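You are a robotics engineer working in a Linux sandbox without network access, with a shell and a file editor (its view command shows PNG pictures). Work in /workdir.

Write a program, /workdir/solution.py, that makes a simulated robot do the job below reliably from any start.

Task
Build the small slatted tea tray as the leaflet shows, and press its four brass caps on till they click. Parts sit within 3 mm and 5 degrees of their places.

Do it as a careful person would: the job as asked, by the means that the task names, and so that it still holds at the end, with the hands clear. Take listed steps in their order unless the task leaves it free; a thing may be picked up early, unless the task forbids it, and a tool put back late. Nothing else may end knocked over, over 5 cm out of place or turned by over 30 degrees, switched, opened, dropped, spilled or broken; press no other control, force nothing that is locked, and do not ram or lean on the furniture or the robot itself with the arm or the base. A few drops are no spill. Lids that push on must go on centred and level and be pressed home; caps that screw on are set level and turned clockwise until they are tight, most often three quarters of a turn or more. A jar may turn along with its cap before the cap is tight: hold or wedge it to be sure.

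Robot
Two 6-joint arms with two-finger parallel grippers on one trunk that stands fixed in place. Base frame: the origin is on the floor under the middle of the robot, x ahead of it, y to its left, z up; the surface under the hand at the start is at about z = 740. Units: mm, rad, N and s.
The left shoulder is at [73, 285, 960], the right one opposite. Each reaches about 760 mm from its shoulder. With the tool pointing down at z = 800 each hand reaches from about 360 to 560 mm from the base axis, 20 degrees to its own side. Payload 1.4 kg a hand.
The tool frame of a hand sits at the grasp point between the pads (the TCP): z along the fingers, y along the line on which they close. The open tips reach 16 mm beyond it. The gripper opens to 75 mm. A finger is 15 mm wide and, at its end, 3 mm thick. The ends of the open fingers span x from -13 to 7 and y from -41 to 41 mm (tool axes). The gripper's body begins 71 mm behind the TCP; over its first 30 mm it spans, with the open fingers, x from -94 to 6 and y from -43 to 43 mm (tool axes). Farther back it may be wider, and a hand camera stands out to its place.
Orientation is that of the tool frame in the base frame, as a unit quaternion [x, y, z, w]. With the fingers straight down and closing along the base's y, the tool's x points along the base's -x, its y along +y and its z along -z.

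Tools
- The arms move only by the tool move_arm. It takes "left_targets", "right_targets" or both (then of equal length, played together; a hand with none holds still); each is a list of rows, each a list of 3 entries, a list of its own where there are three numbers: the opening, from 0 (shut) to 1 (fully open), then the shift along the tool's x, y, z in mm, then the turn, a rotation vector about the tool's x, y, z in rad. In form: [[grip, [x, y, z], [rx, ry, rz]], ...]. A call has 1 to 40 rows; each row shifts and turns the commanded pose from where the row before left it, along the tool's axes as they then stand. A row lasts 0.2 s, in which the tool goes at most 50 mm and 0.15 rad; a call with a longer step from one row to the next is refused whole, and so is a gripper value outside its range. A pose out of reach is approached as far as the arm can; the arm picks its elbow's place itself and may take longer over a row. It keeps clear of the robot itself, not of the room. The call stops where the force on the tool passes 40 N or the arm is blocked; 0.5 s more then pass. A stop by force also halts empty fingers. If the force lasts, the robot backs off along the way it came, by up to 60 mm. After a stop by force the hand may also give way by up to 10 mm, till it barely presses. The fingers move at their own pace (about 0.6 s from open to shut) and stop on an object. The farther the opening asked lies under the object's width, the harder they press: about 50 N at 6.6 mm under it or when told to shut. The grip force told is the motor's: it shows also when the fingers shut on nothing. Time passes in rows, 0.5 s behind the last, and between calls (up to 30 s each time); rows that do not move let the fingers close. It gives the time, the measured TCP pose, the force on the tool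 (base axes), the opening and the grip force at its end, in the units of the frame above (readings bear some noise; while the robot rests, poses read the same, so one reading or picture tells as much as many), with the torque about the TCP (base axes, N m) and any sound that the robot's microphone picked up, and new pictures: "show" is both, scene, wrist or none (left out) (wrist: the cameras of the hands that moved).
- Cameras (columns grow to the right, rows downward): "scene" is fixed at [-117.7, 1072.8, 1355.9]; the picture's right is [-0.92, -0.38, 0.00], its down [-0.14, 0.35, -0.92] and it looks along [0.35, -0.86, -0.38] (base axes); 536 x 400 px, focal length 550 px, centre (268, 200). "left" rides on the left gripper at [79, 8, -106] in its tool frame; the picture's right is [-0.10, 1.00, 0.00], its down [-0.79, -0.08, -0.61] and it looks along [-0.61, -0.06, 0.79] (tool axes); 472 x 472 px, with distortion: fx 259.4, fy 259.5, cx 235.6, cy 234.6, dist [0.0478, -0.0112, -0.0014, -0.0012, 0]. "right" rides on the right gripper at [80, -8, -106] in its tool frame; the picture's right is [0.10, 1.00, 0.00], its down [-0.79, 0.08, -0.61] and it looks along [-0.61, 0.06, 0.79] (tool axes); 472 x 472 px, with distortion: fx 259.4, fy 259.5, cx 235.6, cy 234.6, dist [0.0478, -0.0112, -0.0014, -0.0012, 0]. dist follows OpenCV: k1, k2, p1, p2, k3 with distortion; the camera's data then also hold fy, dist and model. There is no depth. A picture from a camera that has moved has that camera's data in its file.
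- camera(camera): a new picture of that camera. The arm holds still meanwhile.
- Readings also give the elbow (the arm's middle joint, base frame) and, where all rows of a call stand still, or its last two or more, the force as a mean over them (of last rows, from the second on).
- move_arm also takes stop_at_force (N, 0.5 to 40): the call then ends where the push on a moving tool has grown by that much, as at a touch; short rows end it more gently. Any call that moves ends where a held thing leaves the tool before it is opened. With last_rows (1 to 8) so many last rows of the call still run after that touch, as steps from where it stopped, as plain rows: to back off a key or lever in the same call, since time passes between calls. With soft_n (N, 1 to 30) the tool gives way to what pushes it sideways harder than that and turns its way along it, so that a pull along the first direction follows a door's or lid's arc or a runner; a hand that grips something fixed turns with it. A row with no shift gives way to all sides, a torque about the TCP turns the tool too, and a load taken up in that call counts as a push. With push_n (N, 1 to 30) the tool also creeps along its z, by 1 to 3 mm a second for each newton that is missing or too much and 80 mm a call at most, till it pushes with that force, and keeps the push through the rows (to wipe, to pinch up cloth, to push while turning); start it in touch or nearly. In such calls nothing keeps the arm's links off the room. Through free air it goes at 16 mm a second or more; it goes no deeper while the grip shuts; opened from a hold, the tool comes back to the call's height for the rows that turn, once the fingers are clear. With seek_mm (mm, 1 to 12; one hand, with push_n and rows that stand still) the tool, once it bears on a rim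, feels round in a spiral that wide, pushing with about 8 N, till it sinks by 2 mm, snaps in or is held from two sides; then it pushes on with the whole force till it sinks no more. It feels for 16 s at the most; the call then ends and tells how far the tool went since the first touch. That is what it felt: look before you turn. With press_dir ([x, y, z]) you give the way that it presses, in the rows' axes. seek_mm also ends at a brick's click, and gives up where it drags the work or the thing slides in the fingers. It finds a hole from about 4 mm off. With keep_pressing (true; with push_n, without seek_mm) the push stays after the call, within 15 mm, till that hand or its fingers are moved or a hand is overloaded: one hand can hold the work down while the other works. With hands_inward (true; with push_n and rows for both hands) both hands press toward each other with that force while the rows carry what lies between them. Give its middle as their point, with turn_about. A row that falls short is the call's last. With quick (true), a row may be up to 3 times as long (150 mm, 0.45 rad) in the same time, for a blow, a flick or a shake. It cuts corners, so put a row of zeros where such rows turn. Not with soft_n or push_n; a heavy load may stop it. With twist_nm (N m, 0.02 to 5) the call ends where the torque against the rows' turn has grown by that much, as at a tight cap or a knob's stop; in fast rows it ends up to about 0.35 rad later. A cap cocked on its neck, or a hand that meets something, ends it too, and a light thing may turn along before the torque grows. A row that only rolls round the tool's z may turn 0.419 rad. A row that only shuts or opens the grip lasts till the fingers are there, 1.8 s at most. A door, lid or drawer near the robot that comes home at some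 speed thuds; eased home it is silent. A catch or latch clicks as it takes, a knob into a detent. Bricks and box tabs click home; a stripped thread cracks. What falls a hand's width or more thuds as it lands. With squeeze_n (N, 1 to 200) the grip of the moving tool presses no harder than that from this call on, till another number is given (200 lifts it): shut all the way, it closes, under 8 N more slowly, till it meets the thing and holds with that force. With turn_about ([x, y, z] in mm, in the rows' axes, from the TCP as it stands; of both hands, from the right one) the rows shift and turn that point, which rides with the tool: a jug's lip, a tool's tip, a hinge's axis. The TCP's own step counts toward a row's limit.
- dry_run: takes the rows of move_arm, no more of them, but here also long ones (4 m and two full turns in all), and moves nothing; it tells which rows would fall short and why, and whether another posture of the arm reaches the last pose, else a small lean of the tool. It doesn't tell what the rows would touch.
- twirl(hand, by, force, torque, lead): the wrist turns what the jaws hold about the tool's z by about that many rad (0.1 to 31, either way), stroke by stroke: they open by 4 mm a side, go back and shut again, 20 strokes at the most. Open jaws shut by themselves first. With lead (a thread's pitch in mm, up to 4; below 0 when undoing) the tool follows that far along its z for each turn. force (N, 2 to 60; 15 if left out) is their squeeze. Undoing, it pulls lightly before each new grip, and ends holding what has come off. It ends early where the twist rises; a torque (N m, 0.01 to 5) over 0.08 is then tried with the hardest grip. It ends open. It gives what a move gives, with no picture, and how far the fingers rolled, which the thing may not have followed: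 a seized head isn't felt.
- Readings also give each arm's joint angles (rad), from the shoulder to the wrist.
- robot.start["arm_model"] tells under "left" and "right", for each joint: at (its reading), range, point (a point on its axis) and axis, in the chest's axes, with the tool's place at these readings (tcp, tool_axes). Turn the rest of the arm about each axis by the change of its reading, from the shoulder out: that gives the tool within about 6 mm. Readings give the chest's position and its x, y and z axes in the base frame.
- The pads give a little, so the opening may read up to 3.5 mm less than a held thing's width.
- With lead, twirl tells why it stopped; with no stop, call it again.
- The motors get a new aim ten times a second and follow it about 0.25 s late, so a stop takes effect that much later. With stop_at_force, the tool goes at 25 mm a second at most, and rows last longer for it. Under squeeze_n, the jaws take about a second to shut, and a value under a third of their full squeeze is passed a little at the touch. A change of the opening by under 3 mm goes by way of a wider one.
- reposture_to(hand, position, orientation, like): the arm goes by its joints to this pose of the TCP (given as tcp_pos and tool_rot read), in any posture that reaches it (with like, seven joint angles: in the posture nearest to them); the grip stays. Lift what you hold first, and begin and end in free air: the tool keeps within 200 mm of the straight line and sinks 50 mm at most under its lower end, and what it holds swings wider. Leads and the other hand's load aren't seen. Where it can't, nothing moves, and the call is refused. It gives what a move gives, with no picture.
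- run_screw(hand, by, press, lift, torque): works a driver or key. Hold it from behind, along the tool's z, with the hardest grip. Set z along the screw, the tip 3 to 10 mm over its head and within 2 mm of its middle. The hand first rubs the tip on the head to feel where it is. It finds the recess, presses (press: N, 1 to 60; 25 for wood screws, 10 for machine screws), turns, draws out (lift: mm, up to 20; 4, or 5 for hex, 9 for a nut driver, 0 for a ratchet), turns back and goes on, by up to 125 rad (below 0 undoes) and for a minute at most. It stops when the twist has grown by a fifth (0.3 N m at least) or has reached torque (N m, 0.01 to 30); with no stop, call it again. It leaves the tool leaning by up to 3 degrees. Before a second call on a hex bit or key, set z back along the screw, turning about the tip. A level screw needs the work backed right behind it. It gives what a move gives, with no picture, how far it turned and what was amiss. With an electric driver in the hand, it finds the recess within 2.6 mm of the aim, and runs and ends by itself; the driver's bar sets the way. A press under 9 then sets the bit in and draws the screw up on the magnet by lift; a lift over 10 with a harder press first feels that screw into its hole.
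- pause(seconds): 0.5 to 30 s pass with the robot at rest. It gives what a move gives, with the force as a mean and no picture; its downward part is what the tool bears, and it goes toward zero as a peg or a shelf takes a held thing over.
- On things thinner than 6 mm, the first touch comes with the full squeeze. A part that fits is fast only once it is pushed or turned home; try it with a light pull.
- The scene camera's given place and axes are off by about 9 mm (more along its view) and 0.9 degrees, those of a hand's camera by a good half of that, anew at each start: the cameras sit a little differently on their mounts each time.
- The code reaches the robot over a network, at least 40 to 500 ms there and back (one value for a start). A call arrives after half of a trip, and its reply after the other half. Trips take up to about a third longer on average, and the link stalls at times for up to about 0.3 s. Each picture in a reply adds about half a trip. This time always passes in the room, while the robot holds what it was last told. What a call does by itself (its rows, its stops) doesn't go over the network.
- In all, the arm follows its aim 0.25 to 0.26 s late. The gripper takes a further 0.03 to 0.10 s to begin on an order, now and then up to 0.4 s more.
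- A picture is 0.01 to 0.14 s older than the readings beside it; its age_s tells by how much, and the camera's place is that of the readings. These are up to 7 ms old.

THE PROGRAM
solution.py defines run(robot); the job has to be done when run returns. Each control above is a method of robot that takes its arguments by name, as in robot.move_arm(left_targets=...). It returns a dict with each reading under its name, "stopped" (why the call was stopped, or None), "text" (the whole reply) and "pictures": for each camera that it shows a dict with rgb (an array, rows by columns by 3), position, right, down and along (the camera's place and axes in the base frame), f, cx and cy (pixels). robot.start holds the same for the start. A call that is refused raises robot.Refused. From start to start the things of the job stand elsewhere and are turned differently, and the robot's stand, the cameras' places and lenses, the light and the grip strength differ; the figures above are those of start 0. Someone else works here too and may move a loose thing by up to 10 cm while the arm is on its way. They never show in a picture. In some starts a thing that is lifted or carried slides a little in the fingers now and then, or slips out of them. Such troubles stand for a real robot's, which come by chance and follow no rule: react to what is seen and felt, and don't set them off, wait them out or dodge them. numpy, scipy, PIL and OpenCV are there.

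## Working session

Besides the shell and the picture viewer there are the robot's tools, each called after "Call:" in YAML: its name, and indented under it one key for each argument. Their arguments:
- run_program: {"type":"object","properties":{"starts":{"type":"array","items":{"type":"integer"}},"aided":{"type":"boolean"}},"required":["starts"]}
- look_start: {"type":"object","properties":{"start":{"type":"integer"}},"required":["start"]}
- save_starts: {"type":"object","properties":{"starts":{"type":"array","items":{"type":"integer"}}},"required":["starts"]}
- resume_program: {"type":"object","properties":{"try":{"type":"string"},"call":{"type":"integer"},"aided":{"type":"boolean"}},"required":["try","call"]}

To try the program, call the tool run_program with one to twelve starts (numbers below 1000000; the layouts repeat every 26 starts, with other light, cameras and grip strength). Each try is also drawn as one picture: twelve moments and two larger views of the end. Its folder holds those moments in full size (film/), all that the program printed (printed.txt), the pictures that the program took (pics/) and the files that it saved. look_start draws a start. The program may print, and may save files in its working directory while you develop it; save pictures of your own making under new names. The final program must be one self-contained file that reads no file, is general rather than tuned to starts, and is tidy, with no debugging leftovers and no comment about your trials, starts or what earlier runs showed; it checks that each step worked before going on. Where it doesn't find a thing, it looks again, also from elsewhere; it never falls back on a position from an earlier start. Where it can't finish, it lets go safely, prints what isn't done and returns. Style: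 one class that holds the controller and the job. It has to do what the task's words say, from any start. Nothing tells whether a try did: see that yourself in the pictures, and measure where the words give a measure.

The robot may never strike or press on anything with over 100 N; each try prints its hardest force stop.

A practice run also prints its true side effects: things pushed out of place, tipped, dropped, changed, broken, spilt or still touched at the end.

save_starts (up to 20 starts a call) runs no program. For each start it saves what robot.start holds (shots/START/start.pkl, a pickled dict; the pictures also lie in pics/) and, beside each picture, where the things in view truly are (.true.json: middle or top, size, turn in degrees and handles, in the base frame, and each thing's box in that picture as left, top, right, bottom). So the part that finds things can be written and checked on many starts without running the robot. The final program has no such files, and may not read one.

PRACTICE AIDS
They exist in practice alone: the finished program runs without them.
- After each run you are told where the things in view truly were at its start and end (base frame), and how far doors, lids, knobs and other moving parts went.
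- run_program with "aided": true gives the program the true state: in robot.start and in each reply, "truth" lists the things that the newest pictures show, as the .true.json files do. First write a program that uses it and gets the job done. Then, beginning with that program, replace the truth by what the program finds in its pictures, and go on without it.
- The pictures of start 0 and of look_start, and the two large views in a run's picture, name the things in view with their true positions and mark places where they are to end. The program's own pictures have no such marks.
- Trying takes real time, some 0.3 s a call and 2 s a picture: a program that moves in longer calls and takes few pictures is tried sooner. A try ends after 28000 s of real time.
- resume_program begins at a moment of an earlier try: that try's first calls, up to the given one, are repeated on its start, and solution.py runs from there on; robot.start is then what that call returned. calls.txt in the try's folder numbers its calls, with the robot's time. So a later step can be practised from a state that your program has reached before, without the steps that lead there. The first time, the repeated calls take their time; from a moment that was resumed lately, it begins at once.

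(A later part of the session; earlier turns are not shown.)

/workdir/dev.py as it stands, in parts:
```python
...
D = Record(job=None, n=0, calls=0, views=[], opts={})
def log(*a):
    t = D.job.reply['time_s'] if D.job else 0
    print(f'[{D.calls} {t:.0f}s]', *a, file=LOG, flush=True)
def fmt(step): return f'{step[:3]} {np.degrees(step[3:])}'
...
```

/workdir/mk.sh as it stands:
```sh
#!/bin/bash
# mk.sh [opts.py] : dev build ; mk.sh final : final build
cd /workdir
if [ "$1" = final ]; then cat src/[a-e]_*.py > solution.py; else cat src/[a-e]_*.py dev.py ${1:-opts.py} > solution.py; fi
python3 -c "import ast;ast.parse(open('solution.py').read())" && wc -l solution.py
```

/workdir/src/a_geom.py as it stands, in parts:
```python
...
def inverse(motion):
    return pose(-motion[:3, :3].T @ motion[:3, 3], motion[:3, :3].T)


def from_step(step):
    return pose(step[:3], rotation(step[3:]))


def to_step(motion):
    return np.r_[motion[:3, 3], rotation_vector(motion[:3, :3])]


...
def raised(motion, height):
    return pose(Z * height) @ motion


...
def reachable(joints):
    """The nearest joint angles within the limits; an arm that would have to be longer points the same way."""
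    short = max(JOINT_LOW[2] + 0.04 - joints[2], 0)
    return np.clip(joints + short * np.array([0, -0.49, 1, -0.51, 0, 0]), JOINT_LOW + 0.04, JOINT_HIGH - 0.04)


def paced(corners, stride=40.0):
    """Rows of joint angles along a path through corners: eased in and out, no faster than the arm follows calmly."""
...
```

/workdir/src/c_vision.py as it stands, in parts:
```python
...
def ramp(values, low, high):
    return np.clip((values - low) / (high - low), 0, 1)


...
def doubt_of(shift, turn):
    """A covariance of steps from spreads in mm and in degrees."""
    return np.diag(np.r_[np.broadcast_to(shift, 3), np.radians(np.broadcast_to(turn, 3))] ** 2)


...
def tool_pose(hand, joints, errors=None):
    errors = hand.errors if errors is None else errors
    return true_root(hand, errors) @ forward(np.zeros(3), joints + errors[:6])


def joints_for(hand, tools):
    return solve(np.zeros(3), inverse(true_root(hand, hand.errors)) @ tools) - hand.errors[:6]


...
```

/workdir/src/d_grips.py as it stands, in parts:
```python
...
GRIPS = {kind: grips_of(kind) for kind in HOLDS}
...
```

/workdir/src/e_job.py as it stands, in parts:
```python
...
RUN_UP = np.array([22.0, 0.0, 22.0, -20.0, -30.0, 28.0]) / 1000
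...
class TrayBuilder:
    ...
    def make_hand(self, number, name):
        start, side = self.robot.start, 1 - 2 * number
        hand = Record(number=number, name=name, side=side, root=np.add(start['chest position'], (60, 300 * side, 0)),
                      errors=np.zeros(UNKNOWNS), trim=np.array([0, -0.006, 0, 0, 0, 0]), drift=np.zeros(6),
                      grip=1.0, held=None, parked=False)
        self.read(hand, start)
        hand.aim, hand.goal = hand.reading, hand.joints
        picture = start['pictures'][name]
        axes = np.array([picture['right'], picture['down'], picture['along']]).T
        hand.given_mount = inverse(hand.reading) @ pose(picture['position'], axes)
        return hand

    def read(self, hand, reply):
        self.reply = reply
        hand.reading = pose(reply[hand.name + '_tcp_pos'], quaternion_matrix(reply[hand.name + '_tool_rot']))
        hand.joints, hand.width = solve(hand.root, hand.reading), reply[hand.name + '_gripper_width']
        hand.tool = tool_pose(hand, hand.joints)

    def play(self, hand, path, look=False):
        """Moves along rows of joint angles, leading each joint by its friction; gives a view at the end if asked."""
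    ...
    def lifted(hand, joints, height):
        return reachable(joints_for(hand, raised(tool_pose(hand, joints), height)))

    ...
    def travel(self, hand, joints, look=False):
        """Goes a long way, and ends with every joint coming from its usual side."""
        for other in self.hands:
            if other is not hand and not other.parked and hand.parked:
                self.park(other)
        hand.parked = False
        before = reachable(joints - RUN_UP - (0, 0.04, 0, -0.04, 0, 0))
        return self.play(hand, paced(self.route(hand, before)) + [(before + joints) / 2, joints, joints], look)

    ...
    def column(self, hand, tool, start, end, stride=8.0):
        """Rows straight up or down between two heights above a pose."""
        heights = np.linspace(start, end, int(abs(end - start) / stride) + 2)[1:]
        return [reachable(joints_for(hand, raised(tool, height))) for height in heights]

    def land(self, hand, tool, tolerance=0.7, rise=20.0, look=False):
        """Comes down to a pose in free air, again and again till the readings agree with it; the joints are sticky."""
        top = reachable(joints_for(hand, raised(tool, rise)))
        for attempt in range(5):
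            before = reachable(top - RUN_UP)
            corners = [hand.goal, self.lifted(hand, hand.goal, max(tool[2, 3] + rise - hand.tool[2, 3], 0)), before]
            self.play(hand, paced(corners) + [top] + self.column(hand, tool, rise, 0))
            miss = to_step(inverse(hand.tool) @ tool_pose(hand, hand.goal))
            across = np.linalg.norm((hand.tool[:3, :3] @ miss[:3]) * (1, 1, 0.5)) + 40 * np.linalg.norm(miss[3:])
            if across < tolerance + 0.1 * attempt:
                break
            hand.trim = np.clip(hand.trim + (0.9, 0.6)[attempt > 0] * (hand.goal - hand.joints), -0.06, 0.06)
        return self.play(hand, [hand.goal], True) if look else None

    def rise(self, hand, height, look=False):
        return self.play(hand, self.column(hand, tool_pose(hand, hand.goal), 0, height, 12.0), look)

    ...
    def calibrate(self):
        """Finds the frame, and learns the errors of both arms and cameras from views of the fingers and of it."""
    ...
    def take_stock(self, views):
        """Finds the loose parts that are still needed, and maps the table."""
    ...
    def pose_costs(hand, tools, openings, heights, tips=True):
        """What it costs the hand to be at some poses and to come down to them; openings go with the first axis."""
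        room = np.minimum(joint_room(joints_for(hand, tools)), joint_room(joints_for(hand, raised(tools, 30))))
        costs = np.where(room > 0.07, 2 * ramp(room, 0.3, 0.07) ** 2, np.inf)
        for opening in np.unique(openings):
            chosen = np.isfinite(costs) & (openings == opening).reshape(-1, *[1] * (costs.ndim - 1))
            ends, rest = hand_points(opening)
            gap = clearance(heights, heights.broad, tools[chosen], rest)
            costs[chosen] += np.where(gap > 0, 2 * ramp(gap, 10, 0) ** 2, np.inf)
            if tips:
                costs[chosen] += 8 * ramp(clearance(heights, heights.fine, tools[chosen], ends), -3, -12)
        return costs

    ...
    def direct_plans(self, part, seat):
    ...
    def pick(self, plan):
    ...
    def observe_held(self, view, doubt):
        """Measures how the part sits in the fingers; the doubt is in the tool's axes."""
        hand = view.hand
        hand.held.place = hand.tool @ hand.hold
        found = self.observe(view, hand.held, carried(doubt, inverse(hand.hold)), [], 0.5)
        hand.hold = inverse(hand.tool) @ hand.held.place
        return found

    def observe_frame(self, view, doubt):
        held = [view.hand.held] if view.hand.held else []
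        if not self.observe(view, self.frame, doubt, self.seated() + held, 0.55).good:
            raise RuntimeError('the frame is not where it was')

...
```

```bash
cd /workdir && cat dev.py opts.py o1.py o2.py off.py mont.py lay.py t11.py; ls runs; ls start0 start0/pics
```

```text
# ================================================================ DEV ONLY
import pickle, time as _t, traceback
np.set_printoptions(precision=1, suppress=True, linewidth=200)
LOG = open('log.txt', 'w')
D = Record(job=None, n=0, calls=0, views=[], opts={})
def log(*a):
    t = D.job.reply['time_s'] if D.job else 0
    print(f'[{D.calls} {t:.0f}s]', *a, file=LOG, flush=True)
def fmt(step): return f'{step[:3]} {np.degrees(step[3:])}'
def overlay(v, items):
    S = 2
    im = cv2.resize(np.clip(v.image[..., ::-1], 0, 255).astype(np.uint8), None, fx=S, fy=S, interpolation=cv2.INTER_CUBIC)
    for it in items:
        e = visible_edges(v, *it)
        for u, o in zip(e.pixels, e.outline):
            cv2.circle(im, tuple(((u + .5) * S * 16 - 8).astype(int)), 12, (0, 255, 0) if o else (255, 255, 0), -1, cv2.LINE_AA, 4)
    return im[:700]
_observe = TrayBuilder.observe
def observe(view, thing, doubt, others, needed):
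    before = thing.place
    f = _observe(view, thing, doubt, others, needed)
    if hasattr(view, 'n') and view.n == D.n and D.job.heights is not None and not D.opts.get('quiet'):
        bl = [(inverse(view.camera @ f.place) @ o.place, SHAPES[o.kind].boxes) for o in others]
        view.items.append((SHAPES[thing.kind], f.place, bl))
        cv2.imwrite(f'v{view.n:03d}.jpg', overlay(view, view.items), [1, 88])
        log(f'  v{view.n} {thing.kind} sup {f.support:.2f} col {f.colour:.2f} n {f.seen:.0f} moved', fmt(to_step(inverse(before) @ view.camera @ f.place)), 'sd', np.sqrt(np.diag(f.doubt))[:3], '' if f.good else 'BAD')
        D.fits.append(Record(n=view.n, kind=thing.kind, before=before, place=view.camera @ f.place, doubt=doubt, others=[(o.kind, o.place) for o in others], support=f.support))
    return f
TrayBuilder.observe = staticmethod(observe)
D.fits = []
_view = TrayBuilder.view
def view(self, hand):
    v = _view(self, hand); D.n += 1; v.n = D.n; v.items = []
    D.views.append(Record(n=v.n, png=cv2.imencode('.png', self.reply['pictures'][hand.name]['rgb'])[1], lens=v.lens, joints=v.joints, width=v.width, hand=hand.number, truth=self.reply.get('truth'), call=D.calls))
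    return v
TrayBuilder.view = view
def truth_near(kind, place):
    best = None
    for t in (D.job.reply.get('truth') or []):
        if kind in t['name'] and 'board' not in t['name']:
            d = apply(place, Z * t['size'][2] / 2) - t['centre'] if kind != 'cap' or 1 else 0
            if best is None or np.linalg.norm(d) < np.linalg.norm(best[0]): best = d, t
    return best
def wrap(name, before=None, after=None):
    f = getattr(TrayBuilder, name, None)
    if f is None: return
    def g(self, *a, **k):
        if before: before(self, *a, **k)
        r = f(self, *a, **k)
        if after: after(self, r, *a, **k)
        return r
    setattr(TrayBuilder, name, g)
def a_play(s, r, hand, path, look=False, **k):
    if D.opts.get('moves') and s.heights is not None:
        g = tool_pose(hand, hand.goal)
        snd = [l for l in s.reply['text'].splitlines() if 'sound' in l.lower() or 'heard' in l.lower()]
        log(f'    play {len(path)} z {g[2,3]-TABLE:.1f} off', hand.tool[:3, 3] - g[:3, 3], 'q', (hand.joints - hand.goal) * 1e3, 'F', np.round(s.reply[hand.name + '_contact_force']), 'w', hand.width, *snd)
wrap('play', after=a_play)
def a_stock(s, r, *a):
    log('stock', ' '.join(f'{p.kind}{np.round(p.place[:3,3]).astype(int).tolist()}:{p.score:.2f}' for p in s.parts))
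    log('frame', s.frame.place[:3, 3], np.degrees(heading(s.frame.place)))
wrap('take_stock', after=a_stock)
def b_pick(s, plan):
    A = plan.tool[:3, :3]
    log(f'PICK {plan.part.kind} {plan.hand.name} cost {plan.cost:.1f} at', plan.part.place[:3, 3], 'tool', plan.tool[:3, 3], 'z', np.degrees(np.arcsin(A[:2, 2])), 'spot', None if plan.spot is None else plan.spot[:3, 3])
wrap('pick', before=b_pick)
wrap('insert', before=lambda s, hand, seat: log('INSERT', seat.kind, seat.place[:3, 3]))
class Spy:
    def __init__(s, r): s.r = r; s.start = r.start; s.Refused = r.Refused
    def __getattr__(s, n):
        def f(**k):
            D.calls += 1
            r = getattr(s.r, n)(**k)
            if r.get('stopped'): log('STOP', n, r['stopped'])
            if n != 'move_arm': log('call', n, r['text'][:150].replace('\n', ' | '))
            return r
        return f
def dump():
    j = D.job
    pickle.dump(dict(views=D.views, fits=D.fits, hands=j.hands), open('views.pkl', 'wb'))
def run(robot):
    D.opts = OPTS
    D.job = job = TrayBuilder(Spy(robot))
    try:
        OPTS.get('main', TrayBuilder.build)(job)
    except Exception:
        log(traceback.format_exc()); print(traceback.format_exc()[-300:])
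    dump()
    print('filled', ''.join(s.kind[0] if s.filled else '-' for s in job.seats), job.reply['time_s'], D.calls)
OPTS=dict(moves=1)
def main(j):
    L,R=j.hands
    for h in sorted(j.hands,key=lambda h:abs(h.tool[1,3])): j.park(h)
    out={}
    def raw(h,cmds):
        rows=[]
        for c in cmds:
            a=forward(h.root,c);s=to_step(inverse(h.aim)@a);h.aim=a;rows.append([0,s[:3].tolist(),s[3:].tolist()])
        j.read(h,j.robot.move_arm(**{h.name+'_targets':rows}))
    h=L;h.grip=0
    def posture(r,lean,roll=0): return solve(h.root,pose(h.root*(1,1,0)+(r*np.cos(.2),-r*np.sin(.2),850),tool_attitude(-.2+roll,np.radians(lean))))
    q=posture(470,15);j.travel(h,q)
    for k in range(5):
        c=solve(h.root,h.aim);e=np.eye(6)[k];rec=[]
        lever=(forward(h.root,q+e*1e-3)-forward(h.root,q))[:3,3]*1e3;p0=h.reading[:3,3].copy()
        for d in list(range(0,40,2))+list(range(40,-20,-3))+[-10,0]:
            raw(h,[c+e*d*1e-3]);dp=h.reading[:3,3]-p0;m=dp@lever/(lever@lever);rec.append((d,m*1e3,np.linalg.norm(dp-m*lever)))
        out['ramp',k]=rec
    rng=np.random.default_rng(1)
    for name,q in(('a',posture(470,15)),('b',posture(400,0,.8))):
        j.travel(h,q);T0=forward(h.root,q)
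        for method in 'ABCDE':
            rec=[]
            for n in range(9):
                T=pose(rng.uniform(-2,2,3))@T0;g=solve(h.root,T);top=solve(h.root,raised(T,20))
                if method in 'AB':
                    j.play(h,paced([hand_goal(h),top,top-RUN_UP])+[top]+j.column(h,T,20,0,8 if method=='A' else 3))
                elif method=='C':
                    amp=FRICTION*1.2+.008;j.play(h,[top]*2);h.drift*=0
                    raw(h,[g+h.trim+amp*(-1)**i*(1-i/10)*(1,1,-1,-1,1,1) for i in range(10)]+[g+h.trim]);h.goal=g
                else:
                    up=np.array([22,35,30,-45,-35,30])*1e-3
                    j.play(h,[g-up]*3+([g] if method=='D' else [g-up*.6,g-up*.25,g]))
                e1=np.r_[h.reading[:3,3]-T[:3,3],(h.joints-g)*1e3]
                j.play(h,j.column(h,T,0,-4,5));e2=h.reading[:3,3]-T[:3,3]+4*Z
                rec.append(np.r_[e1,e2])
            out[name,method]=rec
    pickle.dump(out,open('out.pkl','wb'))
hand_goal=lambda h:h.goal
OPTS=dict(main=main)
def main(j):
    L,R=j.hands
    for h in sorted(j.hands,key=lambda h:abs(h.tool[1,3])): j.park(h)
    def raw(h,cmds,rnd=(1,3)):
        rows=[]
        for c in cmds:
            a=forward(h.root,c);s=to_step(inverse(h.aim)@a)
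            if rnd: s=np.r_[s[:3].round(rnd[0]),s[3:].round(rnd[1])]
            h.aim=h.aim@from_step(s);rows.append([0,s[:3].tolist(),s[3:].tolist()])
        j.read(h,j.robot.move_arm(**{h.name+'_targets':rows}))
    h=L;h.grip=0
    q=solve(h.root,pose(h.root*(1,1,0)+(420,-50,870),tool_attitude(-.2,.3)));j.travel(h,q);T=forward(h.root,q)
    def settle(tag):
        o=[]
        for k in range(2):
            amp=FRICTION*1.2+.008;raw(h,[q+amp*(-1)**i*(1-i/10)*(1,1,-1,-1,1,1) for i in range(10)]+[q]);o.append(np.r_[h.reading[:3,3]-T[:3,3],(h.joints-q)*1e3])
        log(tag,np.mean(o,0))
    settle('first');settle('again')
    for k in range(20): raw(h,[q])
    settle('20 holds')
    for k in range(2):
        raw(h,[q+np.eye(6)[0]*.0004*i for i in range(1,41)]);raw(h,[q])
    settle('tiny turret steps')
    for k in range(20): raw(h,[q+np.eye(6)[0]*.002*k])
    raw(h,[q]);settle('single small steps')
    for k in range(3): raw(h,[q+np.array([.04,.03,0,-.03,.04,.04])*(np.cos(i*np.pi/4)-1)+np.array([0,0,.06,0,.05,-.05])*np.sin(i*np.pi/4) for i in range(1,41)])
    settle('loops')
    for k in range(3): j.travel(h,j.lookout(h,20,300,0));j.travel(h,q)
    settle('travels')
    r=j.robot.reposture_to(hand='left',position=T[:3,3].tolist(),orientation=quat(T[:3,:3]),like=j.reply['left_joint angles']);h.aim=T
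    settle('repost')
def quat(M):
    from scipy.spatial.transform import Rotation
    return Rotation.from_matrix(M).as_quat().tolist()
OPTS=dict(main=main)
# offline helpers: exec this, then job,V=reload('011_start2')
import glob,pickle,time,sys
for f in sorted(glob.glob('src/[a-e]_*.py')): exec(open(f).read())
from mont import mont
from lay import layout
np.set_printoptions(precision=2,suppress=True,linewidth=190)
def blank(hands):
    j=TrayBuilder.__new__(TrayBuilder);j.random=np.random.default_rng(0);j.hands=hands;j.seats=make_seats();j.parts=[];j.heights=None
    for h in hands: h.held=None
    return j
def reload(run):
    d=pickle.load(open(f'runs/{run}/views.pkl','rb'));j=blank(d['hands']);V={}
    for r in d['views']:
        v=Record(hand=j.hands[r.hand],lens=r.lens,rgb=cv2.imdecode(r.png,1),layers={},joints=r.joints,width=r.width,n=r.n,truth=r.truth,call=r.call);v.image=balanced(v.rgb);j.orient(v);V[r.n]=v
    j.fits=d['fits'];j.d=d
    return j,V
def truepose(t): return flat_pose(*t['centre'],np.radians(t['yaw']))@pose((0,0,-t['size'][2]/2))
def trueframe(s): return Record(kind='frame',place=truepose([t for t in layout(s%26) if 'frame' in t['name']][0]))
def landpic(g):
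    im=np.stack([g.boards*120+g.table*60,g.layers['green']*120+g.layers['tan']*255,np.minimum(g.rise,200)+g.layers['red']*200+g.other*50],-1)
    return np.ascontiguousarray(np.clip(im,0,255).astype(np.uint8).transpose(1,0,2)[::-1,::-1])
def overlay(v,items,S=2,gain=1):
    im=cv2.resize((255*np.clip(v.image[...,::-1]/255,0,1)**(1/gain)).astype(np.uint8),None,fx=S,fy=S,interpolation=cv2.INTER_CUBIC)
    for it in items:
        e=visible_edges(v,*it)
        for u,o in zip(e.pixels,e.outline): cv2.circle(im,tuple(((u+.5)*S*16-8).astype(int)),12,(0,255,0) if o else (255,255,0),-1,cv2.LINE_AA,4)
    return im
def rectify(v,T,o,ex,ey,w,h,s=6,grid=5,gain=1):
    gx,gy=np.meshgrid((np.arange(int(w*s))+.5)/s,(np.arange(int(h*s))+.5)/s)
    P=np.array(o,float)+gx[...,None]*np.array(ex)+gy[...,None]*np.array(ey)
    u=project(v.lens,apply(T,P)).astype(np.float32)
    im=cv2.remap(v.image[...,::-1].copy(),u[...,0],u[...,1],cv2.INTER_CUBIC)
    im=(255*np.clip(im/255.,0,1)**(1/gain)).astype(np.uint8)
    if grid:
        for x in np.arange(0,w,grid):
            for y in np.arange(0,h,grid): cv2.circle(im,(int(x*s),int(y*s)),1,(0,255,0),-1)
    return im
import sys,cv2,numpy as np
def mont(ims,cols,scale=1,out='v/a.png',labels=None):
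    ims=[cv2.resize(i,None,fx=scale,fy=scale,interpolation=cv2.INTER_CUBIC if scale>1 else cv2.INTER_AREA) if scale!=1 else i.copy() for i in ims]
    H=max(i.shape[0] for i in ims);W=max(i.shape[1] for i in ims)
    ims=[cv2.copyMakeBorder(i,0,H-i.shape[0],0,W-i.shape[1],cv2.BORDER_CONSTANT) for i in ims]
    if labels:
        for i,l in zip(ims,labels): cv2.putText(i,str(l),(3,14),0,0.45,(0,0,0),3); cv2.putText(i,str(l),(3,14),0,0.45,(0,255,255),1)
    while len(ims)%cols: ims.append(np.zeros_like(ims[0]))
    cv2.imwrite(out,np.vstack([np.hstack(ims[r*cols:(r+1)*cols]) for r in range(len(ims)//cols)]))
if __name__=='__main__':
    cols=int(sys.argv[1]);sc=float(sys.argv[2])
    mont([cv2.imread(f) for f in sys.argv[3:]],cols,sc,labels=[f.split('/')[-1][:-4] for f in sys.argv[3:]])
import json,numpy as np
def layout(i):
    th={}
    for c in ['scene','left','right']:
        for t in json.load(open(f'shots/{i}/pics/000_{c}.true.json'))['things']:
            th[(t['name'],tuple(t['centre']))]=t
    return list(th.values())
if __name__=='__main__':
  for i in range(26):
    L=layout(i);f=[t for t in L if 'frame' in t['name']][0]
    def rr(t):
        c=np.array(t['centre'][:2]);o=[]
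        for y in(300,-300):
            d=c-[60,y];o.append((round(np.hypot(*d)),round((t['yaw']-np.degrees(np.arctan2(d[1],d[0]))+90)%180-90)))
        return o
    s=''
    for t in L:
        r=min(rr(t))
        if t is not f and (r[0]>520 or r[0]<200): s+=f" {t['name'].split()[-1]}{[int(v) for v in t['centre']]}{r}"+(f"t{t['tilt']}" if t['tilt'] else '')
    print(i,len(L),[int(v) for v in f['centre'][:2]],int(f['yaw']),rr(f),s)
exec(open('off.py').read())
import ds
def old(s):
    hands,val=pickle.load(open('cal009.pkl','rb'))[s];j=blank(hands);V=[]
    for r in ds.load(s)[1]:
        if r['tag'] in('survey','cal'):
            h=hands[r['h']=='right'];p=r['pictures'][r['h']]
            v=Record(hand=h,lens=Record(fx=p['f'],fy=p['fy'],cx=p['cx'],cy=p['cy'],dist=np.array(p['dist'],float)),rgb=p['rgb'],image=balanced(p['rgb']),layers={},joints=r['q'],width=r[r['h']+'_gripper_width']);j.orient(v);V.append(v)
    j.frame=Record(kind='frame',place=flat_pose(val[-3],val[-2],val[-4],val[-1]));return j,V
def report(j,s):
    L=[t for t in layout(s%26) if t['name'].split()[-1] in SIZES and 'frame' not in t['name']];bad=[];sc={}
    for p in j.parts:
        c=apply(p.place,Z*SIZES[p.kind][2]/2);m=[t for t in L if p.kind in t['name'] and np.linalg.norm(c-t['centre'])<14]
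        if m: L.remove(m[0]);sc[p.kind]=min(sc.get(p.kind,9),round(float(p.score),2))
        else: bad.append((p.kind,c.round().tolist(),round(float(p.score),2)))
    print(s,'missed',[(t['name'],t['centre']) for t in L],'extra',bad,sc)
if __name__=='__main__':
  ims=[]
  for s in sys.argv[1:]:
    if '_' in s:
        j,V=reload(s);s=int(s.split('start')[1]);j.frame=trueframe(s);V=[v for n,v in V.items() if n<=38 and v.width<5]
    else: s=int(s);j,V=old(s)
    j.take_stock(V);ims.append(landpic(j.ground));report(j,s)
  mont(ims,5,.5)
003_start1
005_start0
006_start2
006_start7
006_start8
007_start2
007_start7
007_start8
008_start2
008_start8
009_start0
009_start1
009_start10
009_start13
009_start17
009_start18
009_start20
009_start23
009_start24
009_start25
009_start4
009_start7
010_start18
011_start2
011_start5
012_start22
012_start5
012_start6
013_start22
013_start5
014_start5
015_start5
start0:
pics

start0/pics:
000_left.json
000_left.png
000_right.json
000_right.png
000_scene.json
000_scene.png
```

View /workdir/start0/pics/000_scene.png

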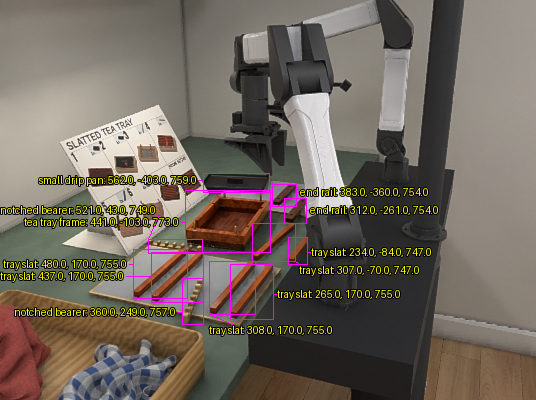

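View /workdir/v/lay.png

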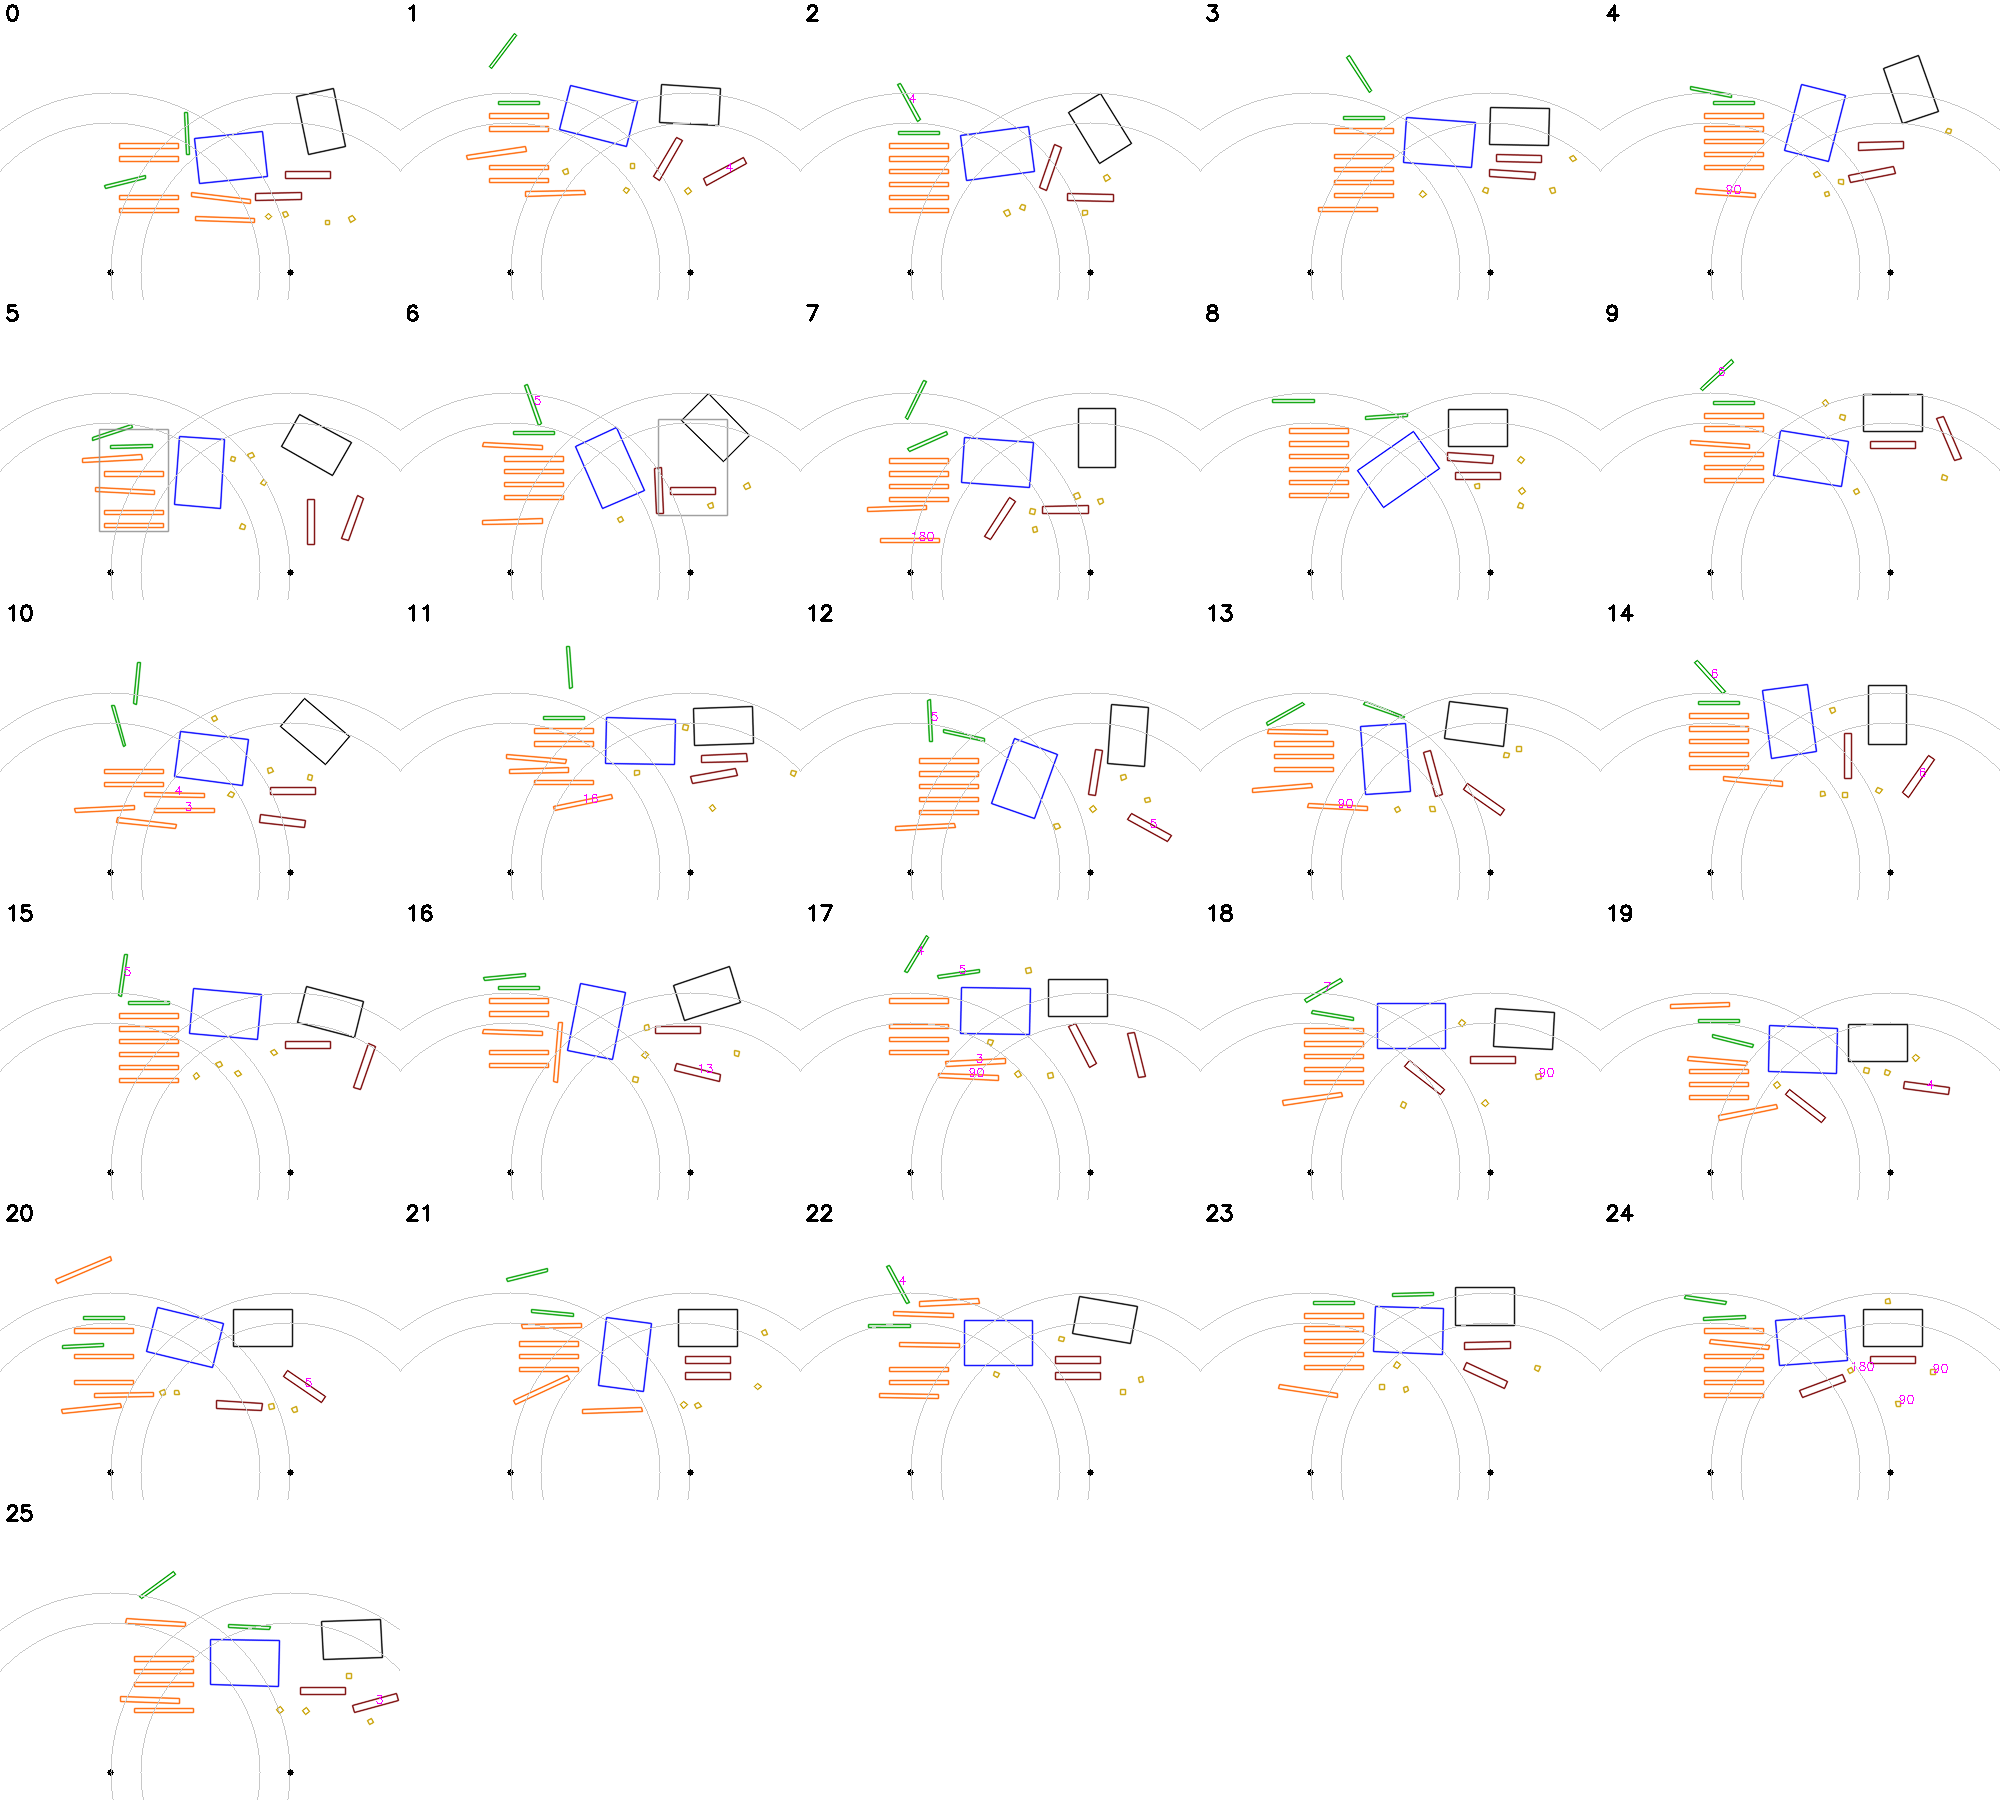

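```bash
cd /workdir && python3 - <<'E'
import re
s=open('src/e_job.py').read()
s=s.replace("""grip=1.0, held=None, parked=False)""","""grip=1.0, held=None, parked=False, landings=0)""")
s=s.replace("""        hand.parked = False
        before = reachable(joints - RUN_UP""","""        hand.parked, hand.landings = False, 0
        before = reachable(joints - RUN_UP""")
old=s[s.index("    def land(self"):s.index("    def rise(self")]
new='''    def land(self, hand, tool, tolerance=0.7, rise=20.0, look=False, tries=4):
        """Comes down to a pose in free air, again and again till the readings agree with it; the joints are sticky."""
        top = reachable(joints_for(hand, raised(tool, rise)))
        for attempt in range(tries):
            before = reachable(top - RUN_UP)
            corners = [hand.goal, self.lifted(hand, hand.goal, max(tool[2, 3] + rise - hand.tool[2, 3], 0)), before]
            self.play(hand, paced(corners) + [top] + self.column(hand, tool, rise, 0))
            miss = to_step(inverse(hand.tool) @ tool_pose(hand, hand.goal))
            across = np.linalg.norm((hand.tool[:3, :3] @ miss[:3]) * (1, 1, 0.5)) + 40 * np.linalg.norm(miss[3:])
            if across < tolerance + 0.1 * attempt:
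                break
            hand.landings += 1
            hand.trim = np.clip(hand.trim + max(0.8 / hand.landings, 0.3) * (hand.goal - hand.joints), -0.035, 0.035)
        return self.play(hand, [hand.goal], True) if look else None

'''
s=s.replace(old,new)
s=s.replace("""        costs = np.where(room > 0.07, 2 * ramp(room, 0.3, 0.07) ** 2, np.inf)
""","""        costs = np.where(room > 0.07, 2 * ramp(room, 0.3, 0.07) ** 2, np.inf)
        costs += (1 if tips else 4) * ramp(joints_for(hand, tools)[..., 2], 1.05, 0.45) ** 2
""")
open('src/e_job.py','w').write(s)
E
cat > o3.py <<'E'
def prep(j,hand,seat):
    part=hand.held;turns=GRIPS[part.kind].turns
    costs=j.pose_costs(hand,(j.frame.place@seat.place@turns@inverse(hand.hold))[None],np.array([hand.width+4]),j.heights,False)[0]
    turn=turns[costs.argmin()]
    seating=lambda off=np.eye(4): j.frame.place@seat.place@turn@off@inverse(hand.hold)
    view=j.travel(hand,reachable(joints_for(hand,raised(seating(),seat.entry+45))),look=True)
    j.observe_held(view,doubt_of((2,.3,2),(.3,2,.3)));j.observe_frame(view,doubt_of((3,3,2),(.4,.4,1.)))
    j.play(hand,paced([hand.goal,reachable(joints_for(hand,raised(seating(),seat.entry+35)))]))
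    log('joints',joints_for(hand,seating()))
    return seating
def fetch(j,seat):
    plans=[p for part in j.parts if part.kind==seat.kind for p in j.direct_plans(part,seat)]
    plan=min(plans,key=lambda p:p.cost);j.pick(plan);return plan.hand
def main(j):
    j.take_stock(j.calibrate())
    seat=j.seats[1];hand=fetch(j,seat);seating=prep(j,hand,seat);E=seat.entry
    def rows(steps): return [reachable(joints_for(hand,seating(from_step(np.r_[s[:3],np.radians(s[3:])])))) for s in np.array(steps,float)]
    def state(): return to_step(hand.hold.T*0+inverse(seating()@hand.hold)@hand.tool@hand.hold)
    res={}
    D.opts['moves']=0
    for n in range(8):
      for m in 'ABCD':
        view=j.land(hand,raised(seating(),E+6),1.5,look=True,tries=2)
        j.observe_held(view,doubt_of((1,.3,1),(.3,1.5,.3)));j.observe_frame(view,j.frame.doubt+doubt_of(1.,.3))
        off=dict(A=(0,0,E+3,0,0,0),B=(0,0,E+3,0,0,0),C=(-1.5,0,E+7,0,3,0),D=(-1.,-1.5,E+6,-12,1.5,0))[m]
        j.land(hand,tool_pose(hand,rows([off])[0]),.7,tries=2);s0=state()
        if m in 'AB': j.play(hand,rows([(0,0,E-d,0,0,0) for d in(0,3.5,7)]))
        s1=state()
        if m=='B' and s1[2]>E-4.2:
            j.play(hand,rows([(r*np.cos(a),r*np.sin(a),E-7,0,0,.5*r*np.sin(a*2.5)) for r,a in zip(np.r_[np.linspace(.6,1.6,13),1,0],np.arange(15)*1.05)]))
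        if m=='C':
            j.play(hand,rows([(-1.5,0,E+4,0,3,0),(-1.5,0,E+1,0,3,0),(-1.5,0,E-1,0,3,0)]));s1=state()
            j.play(hand,rows([(0,0,E-1,0,3,0),(.7,0,E-2,0,2,0),(.7,0,E-4,0,1,0),(.5,0,E-7,0,0,0),(.5,0,E-7,0,0,.6),(.5,0,E-7,0,0,-.6),(0,0,E-7,0,0,0)]))
        if m=='D':
            j.play(hand,rows([(-1,-1.5,E+3,-12,1.5,0),(-1,-1.5,E,-12,1.5,0),(-.5,-1.5,E-2,-12,1,0),(0,-.5,E-4,-12,0,0),(.3,.5,E-4,-12,0,0)]));s1=state()
            j.play(hand,rows([(0,.5,E-5,-8,0,0),(0,.5,E-6,-4,0,0),(0,0,E-7,0,0,0),(0,0,E-7,0,0,0)]))
        s2=state();ok=s2[2]<E-4.2
        if ok: j.play(hand,rows([(0,0,E-d,0,0,0) for d in(11,15,19)]))
        s3=state();res.setdefault(m,[]).append(int(ok)+int(s3[2]<E-15))
        log('TRY',m,res[m][-1],'|',fmt(s0),'|',s1[:3],'|',fmt(s2),'|',s3[:3])
        j.play(hand,j.column(hand,seating(),s3[2],E+12))
    print(res)
OPTS=dict(main=main)
E
./mk.sh o3.py
```

```text
1438 solution.py
```

Call:
run_program:
  starts: [5,6,8,12]
  aided: true

```text
start 5: the simulator could not run this start; take another

start 6: the simulator could not run this start; take another

start 8: the program ran to its end; ended at 665 s after 279 calls; force stops 0; side effects: tt bearer is still touched; picture: runs/016_start8/film.png
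truly, at the start (base frame, mm): tea tray frame middle [401.0, 5.0, 773.0], turned 125.0 degrees; small drip pan middle [540.0, -260.0, 759.0], turned -90.0 degrees; tray slat middle [315.0, 270.0, 755.0], turned -90.0 degrees; tray slat middle [358.0, 270.0, 755.0], turned -90.0 degrees; tray slat middle [401.0, 270.0, 755.0], turned -90.0 degrees; tray slat middle [444.0, 270.0, 755.0], turned -90.0 degrees; tray slat middle [487.0, 270.0, 755.0], turned -90.0 degrees; tray slat middle [530.0, 270.0, 755.0], turned -90.0 degrees; notched bearer middle [579.0, 45.0, 749.0], turned -86.0 degrees; end rail middle [440.0, -234.0, 754.0], turned -94.0 degrees; notched bearer middle [630.0, 354.0, 757.0], turned -89.0 degrees; end rail middle [379.0, -260.0, 754.0], turned -90.0 degrees; brass cap middle [434.0, -403.0, 747.0], turned -40.0 degrees; brass cap middle [330.0, -407.0, 747.0], turned -140.0 degrees; brass cap middle [346.0, -257.0, 755.0], turned -81.0 degrees; brass cap middle [281.0, -402.0, 747.0], turned -109.0 degrees
truly, at the end (base frame, mm): tea tray frame middle [401.0, 5.0, 773.0], turned 124.0 degrees; small drip pan middle [540.0, -260.0, 759.0], turned -90.0 degrees; tray slat middle [315.0, 270.0, 755.0], turned -90.0 degrees; tray slat middle [358.0, 270.0, 755.0], turned -90.0 degrees; tray slat middle [401.0, 270.0, 755.0], turned -90.0 degrees; tray slat middle [444.0, 270.0, 755.0], turned -90.0 degrees; tray slat middle [487.0, 270.0, 755.0], turned -90.0 degrees; tray slat middle [530.0, 270.0, 755.0], turned -90.0 degrees; notched bearer middle [369.0, 55.0, 806.0], turned 35.0 degrees; end rail middle [440.0, -234.0, 754.0], turned -94.0 degrees; notched bearer middle [630.0, 354.0, 757.0], turned -89.0 degrees; end rail middle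 [379.0, -260.0, 754.0], turned -90.0 degrees; brass cap middle [434.0, -403.0, 747.0], turned -40.0 degrees; brass cap middle [330.0, -407.0, 747.0], turned -140.0 degrees; brass cap middle [346.0, -257.0, 755.0], turned -81.0 degrees; brass cap middle [281.0, -402.0, 747.0], turned -109.0 degrees
{'A': [0, 0, 0, 0, 0, 0, 0, 0], 'B': [0, 2, 0, 0, 0, 0, 0, 0], 'C': [2, 0, 0, 0, 0, 0, 0, 0], 'D': [2, 2, 2, 2, 0, 2, 0, 0]}
filled --------------- 664.7 279

start 12: the simulator could not run this start; take another
```

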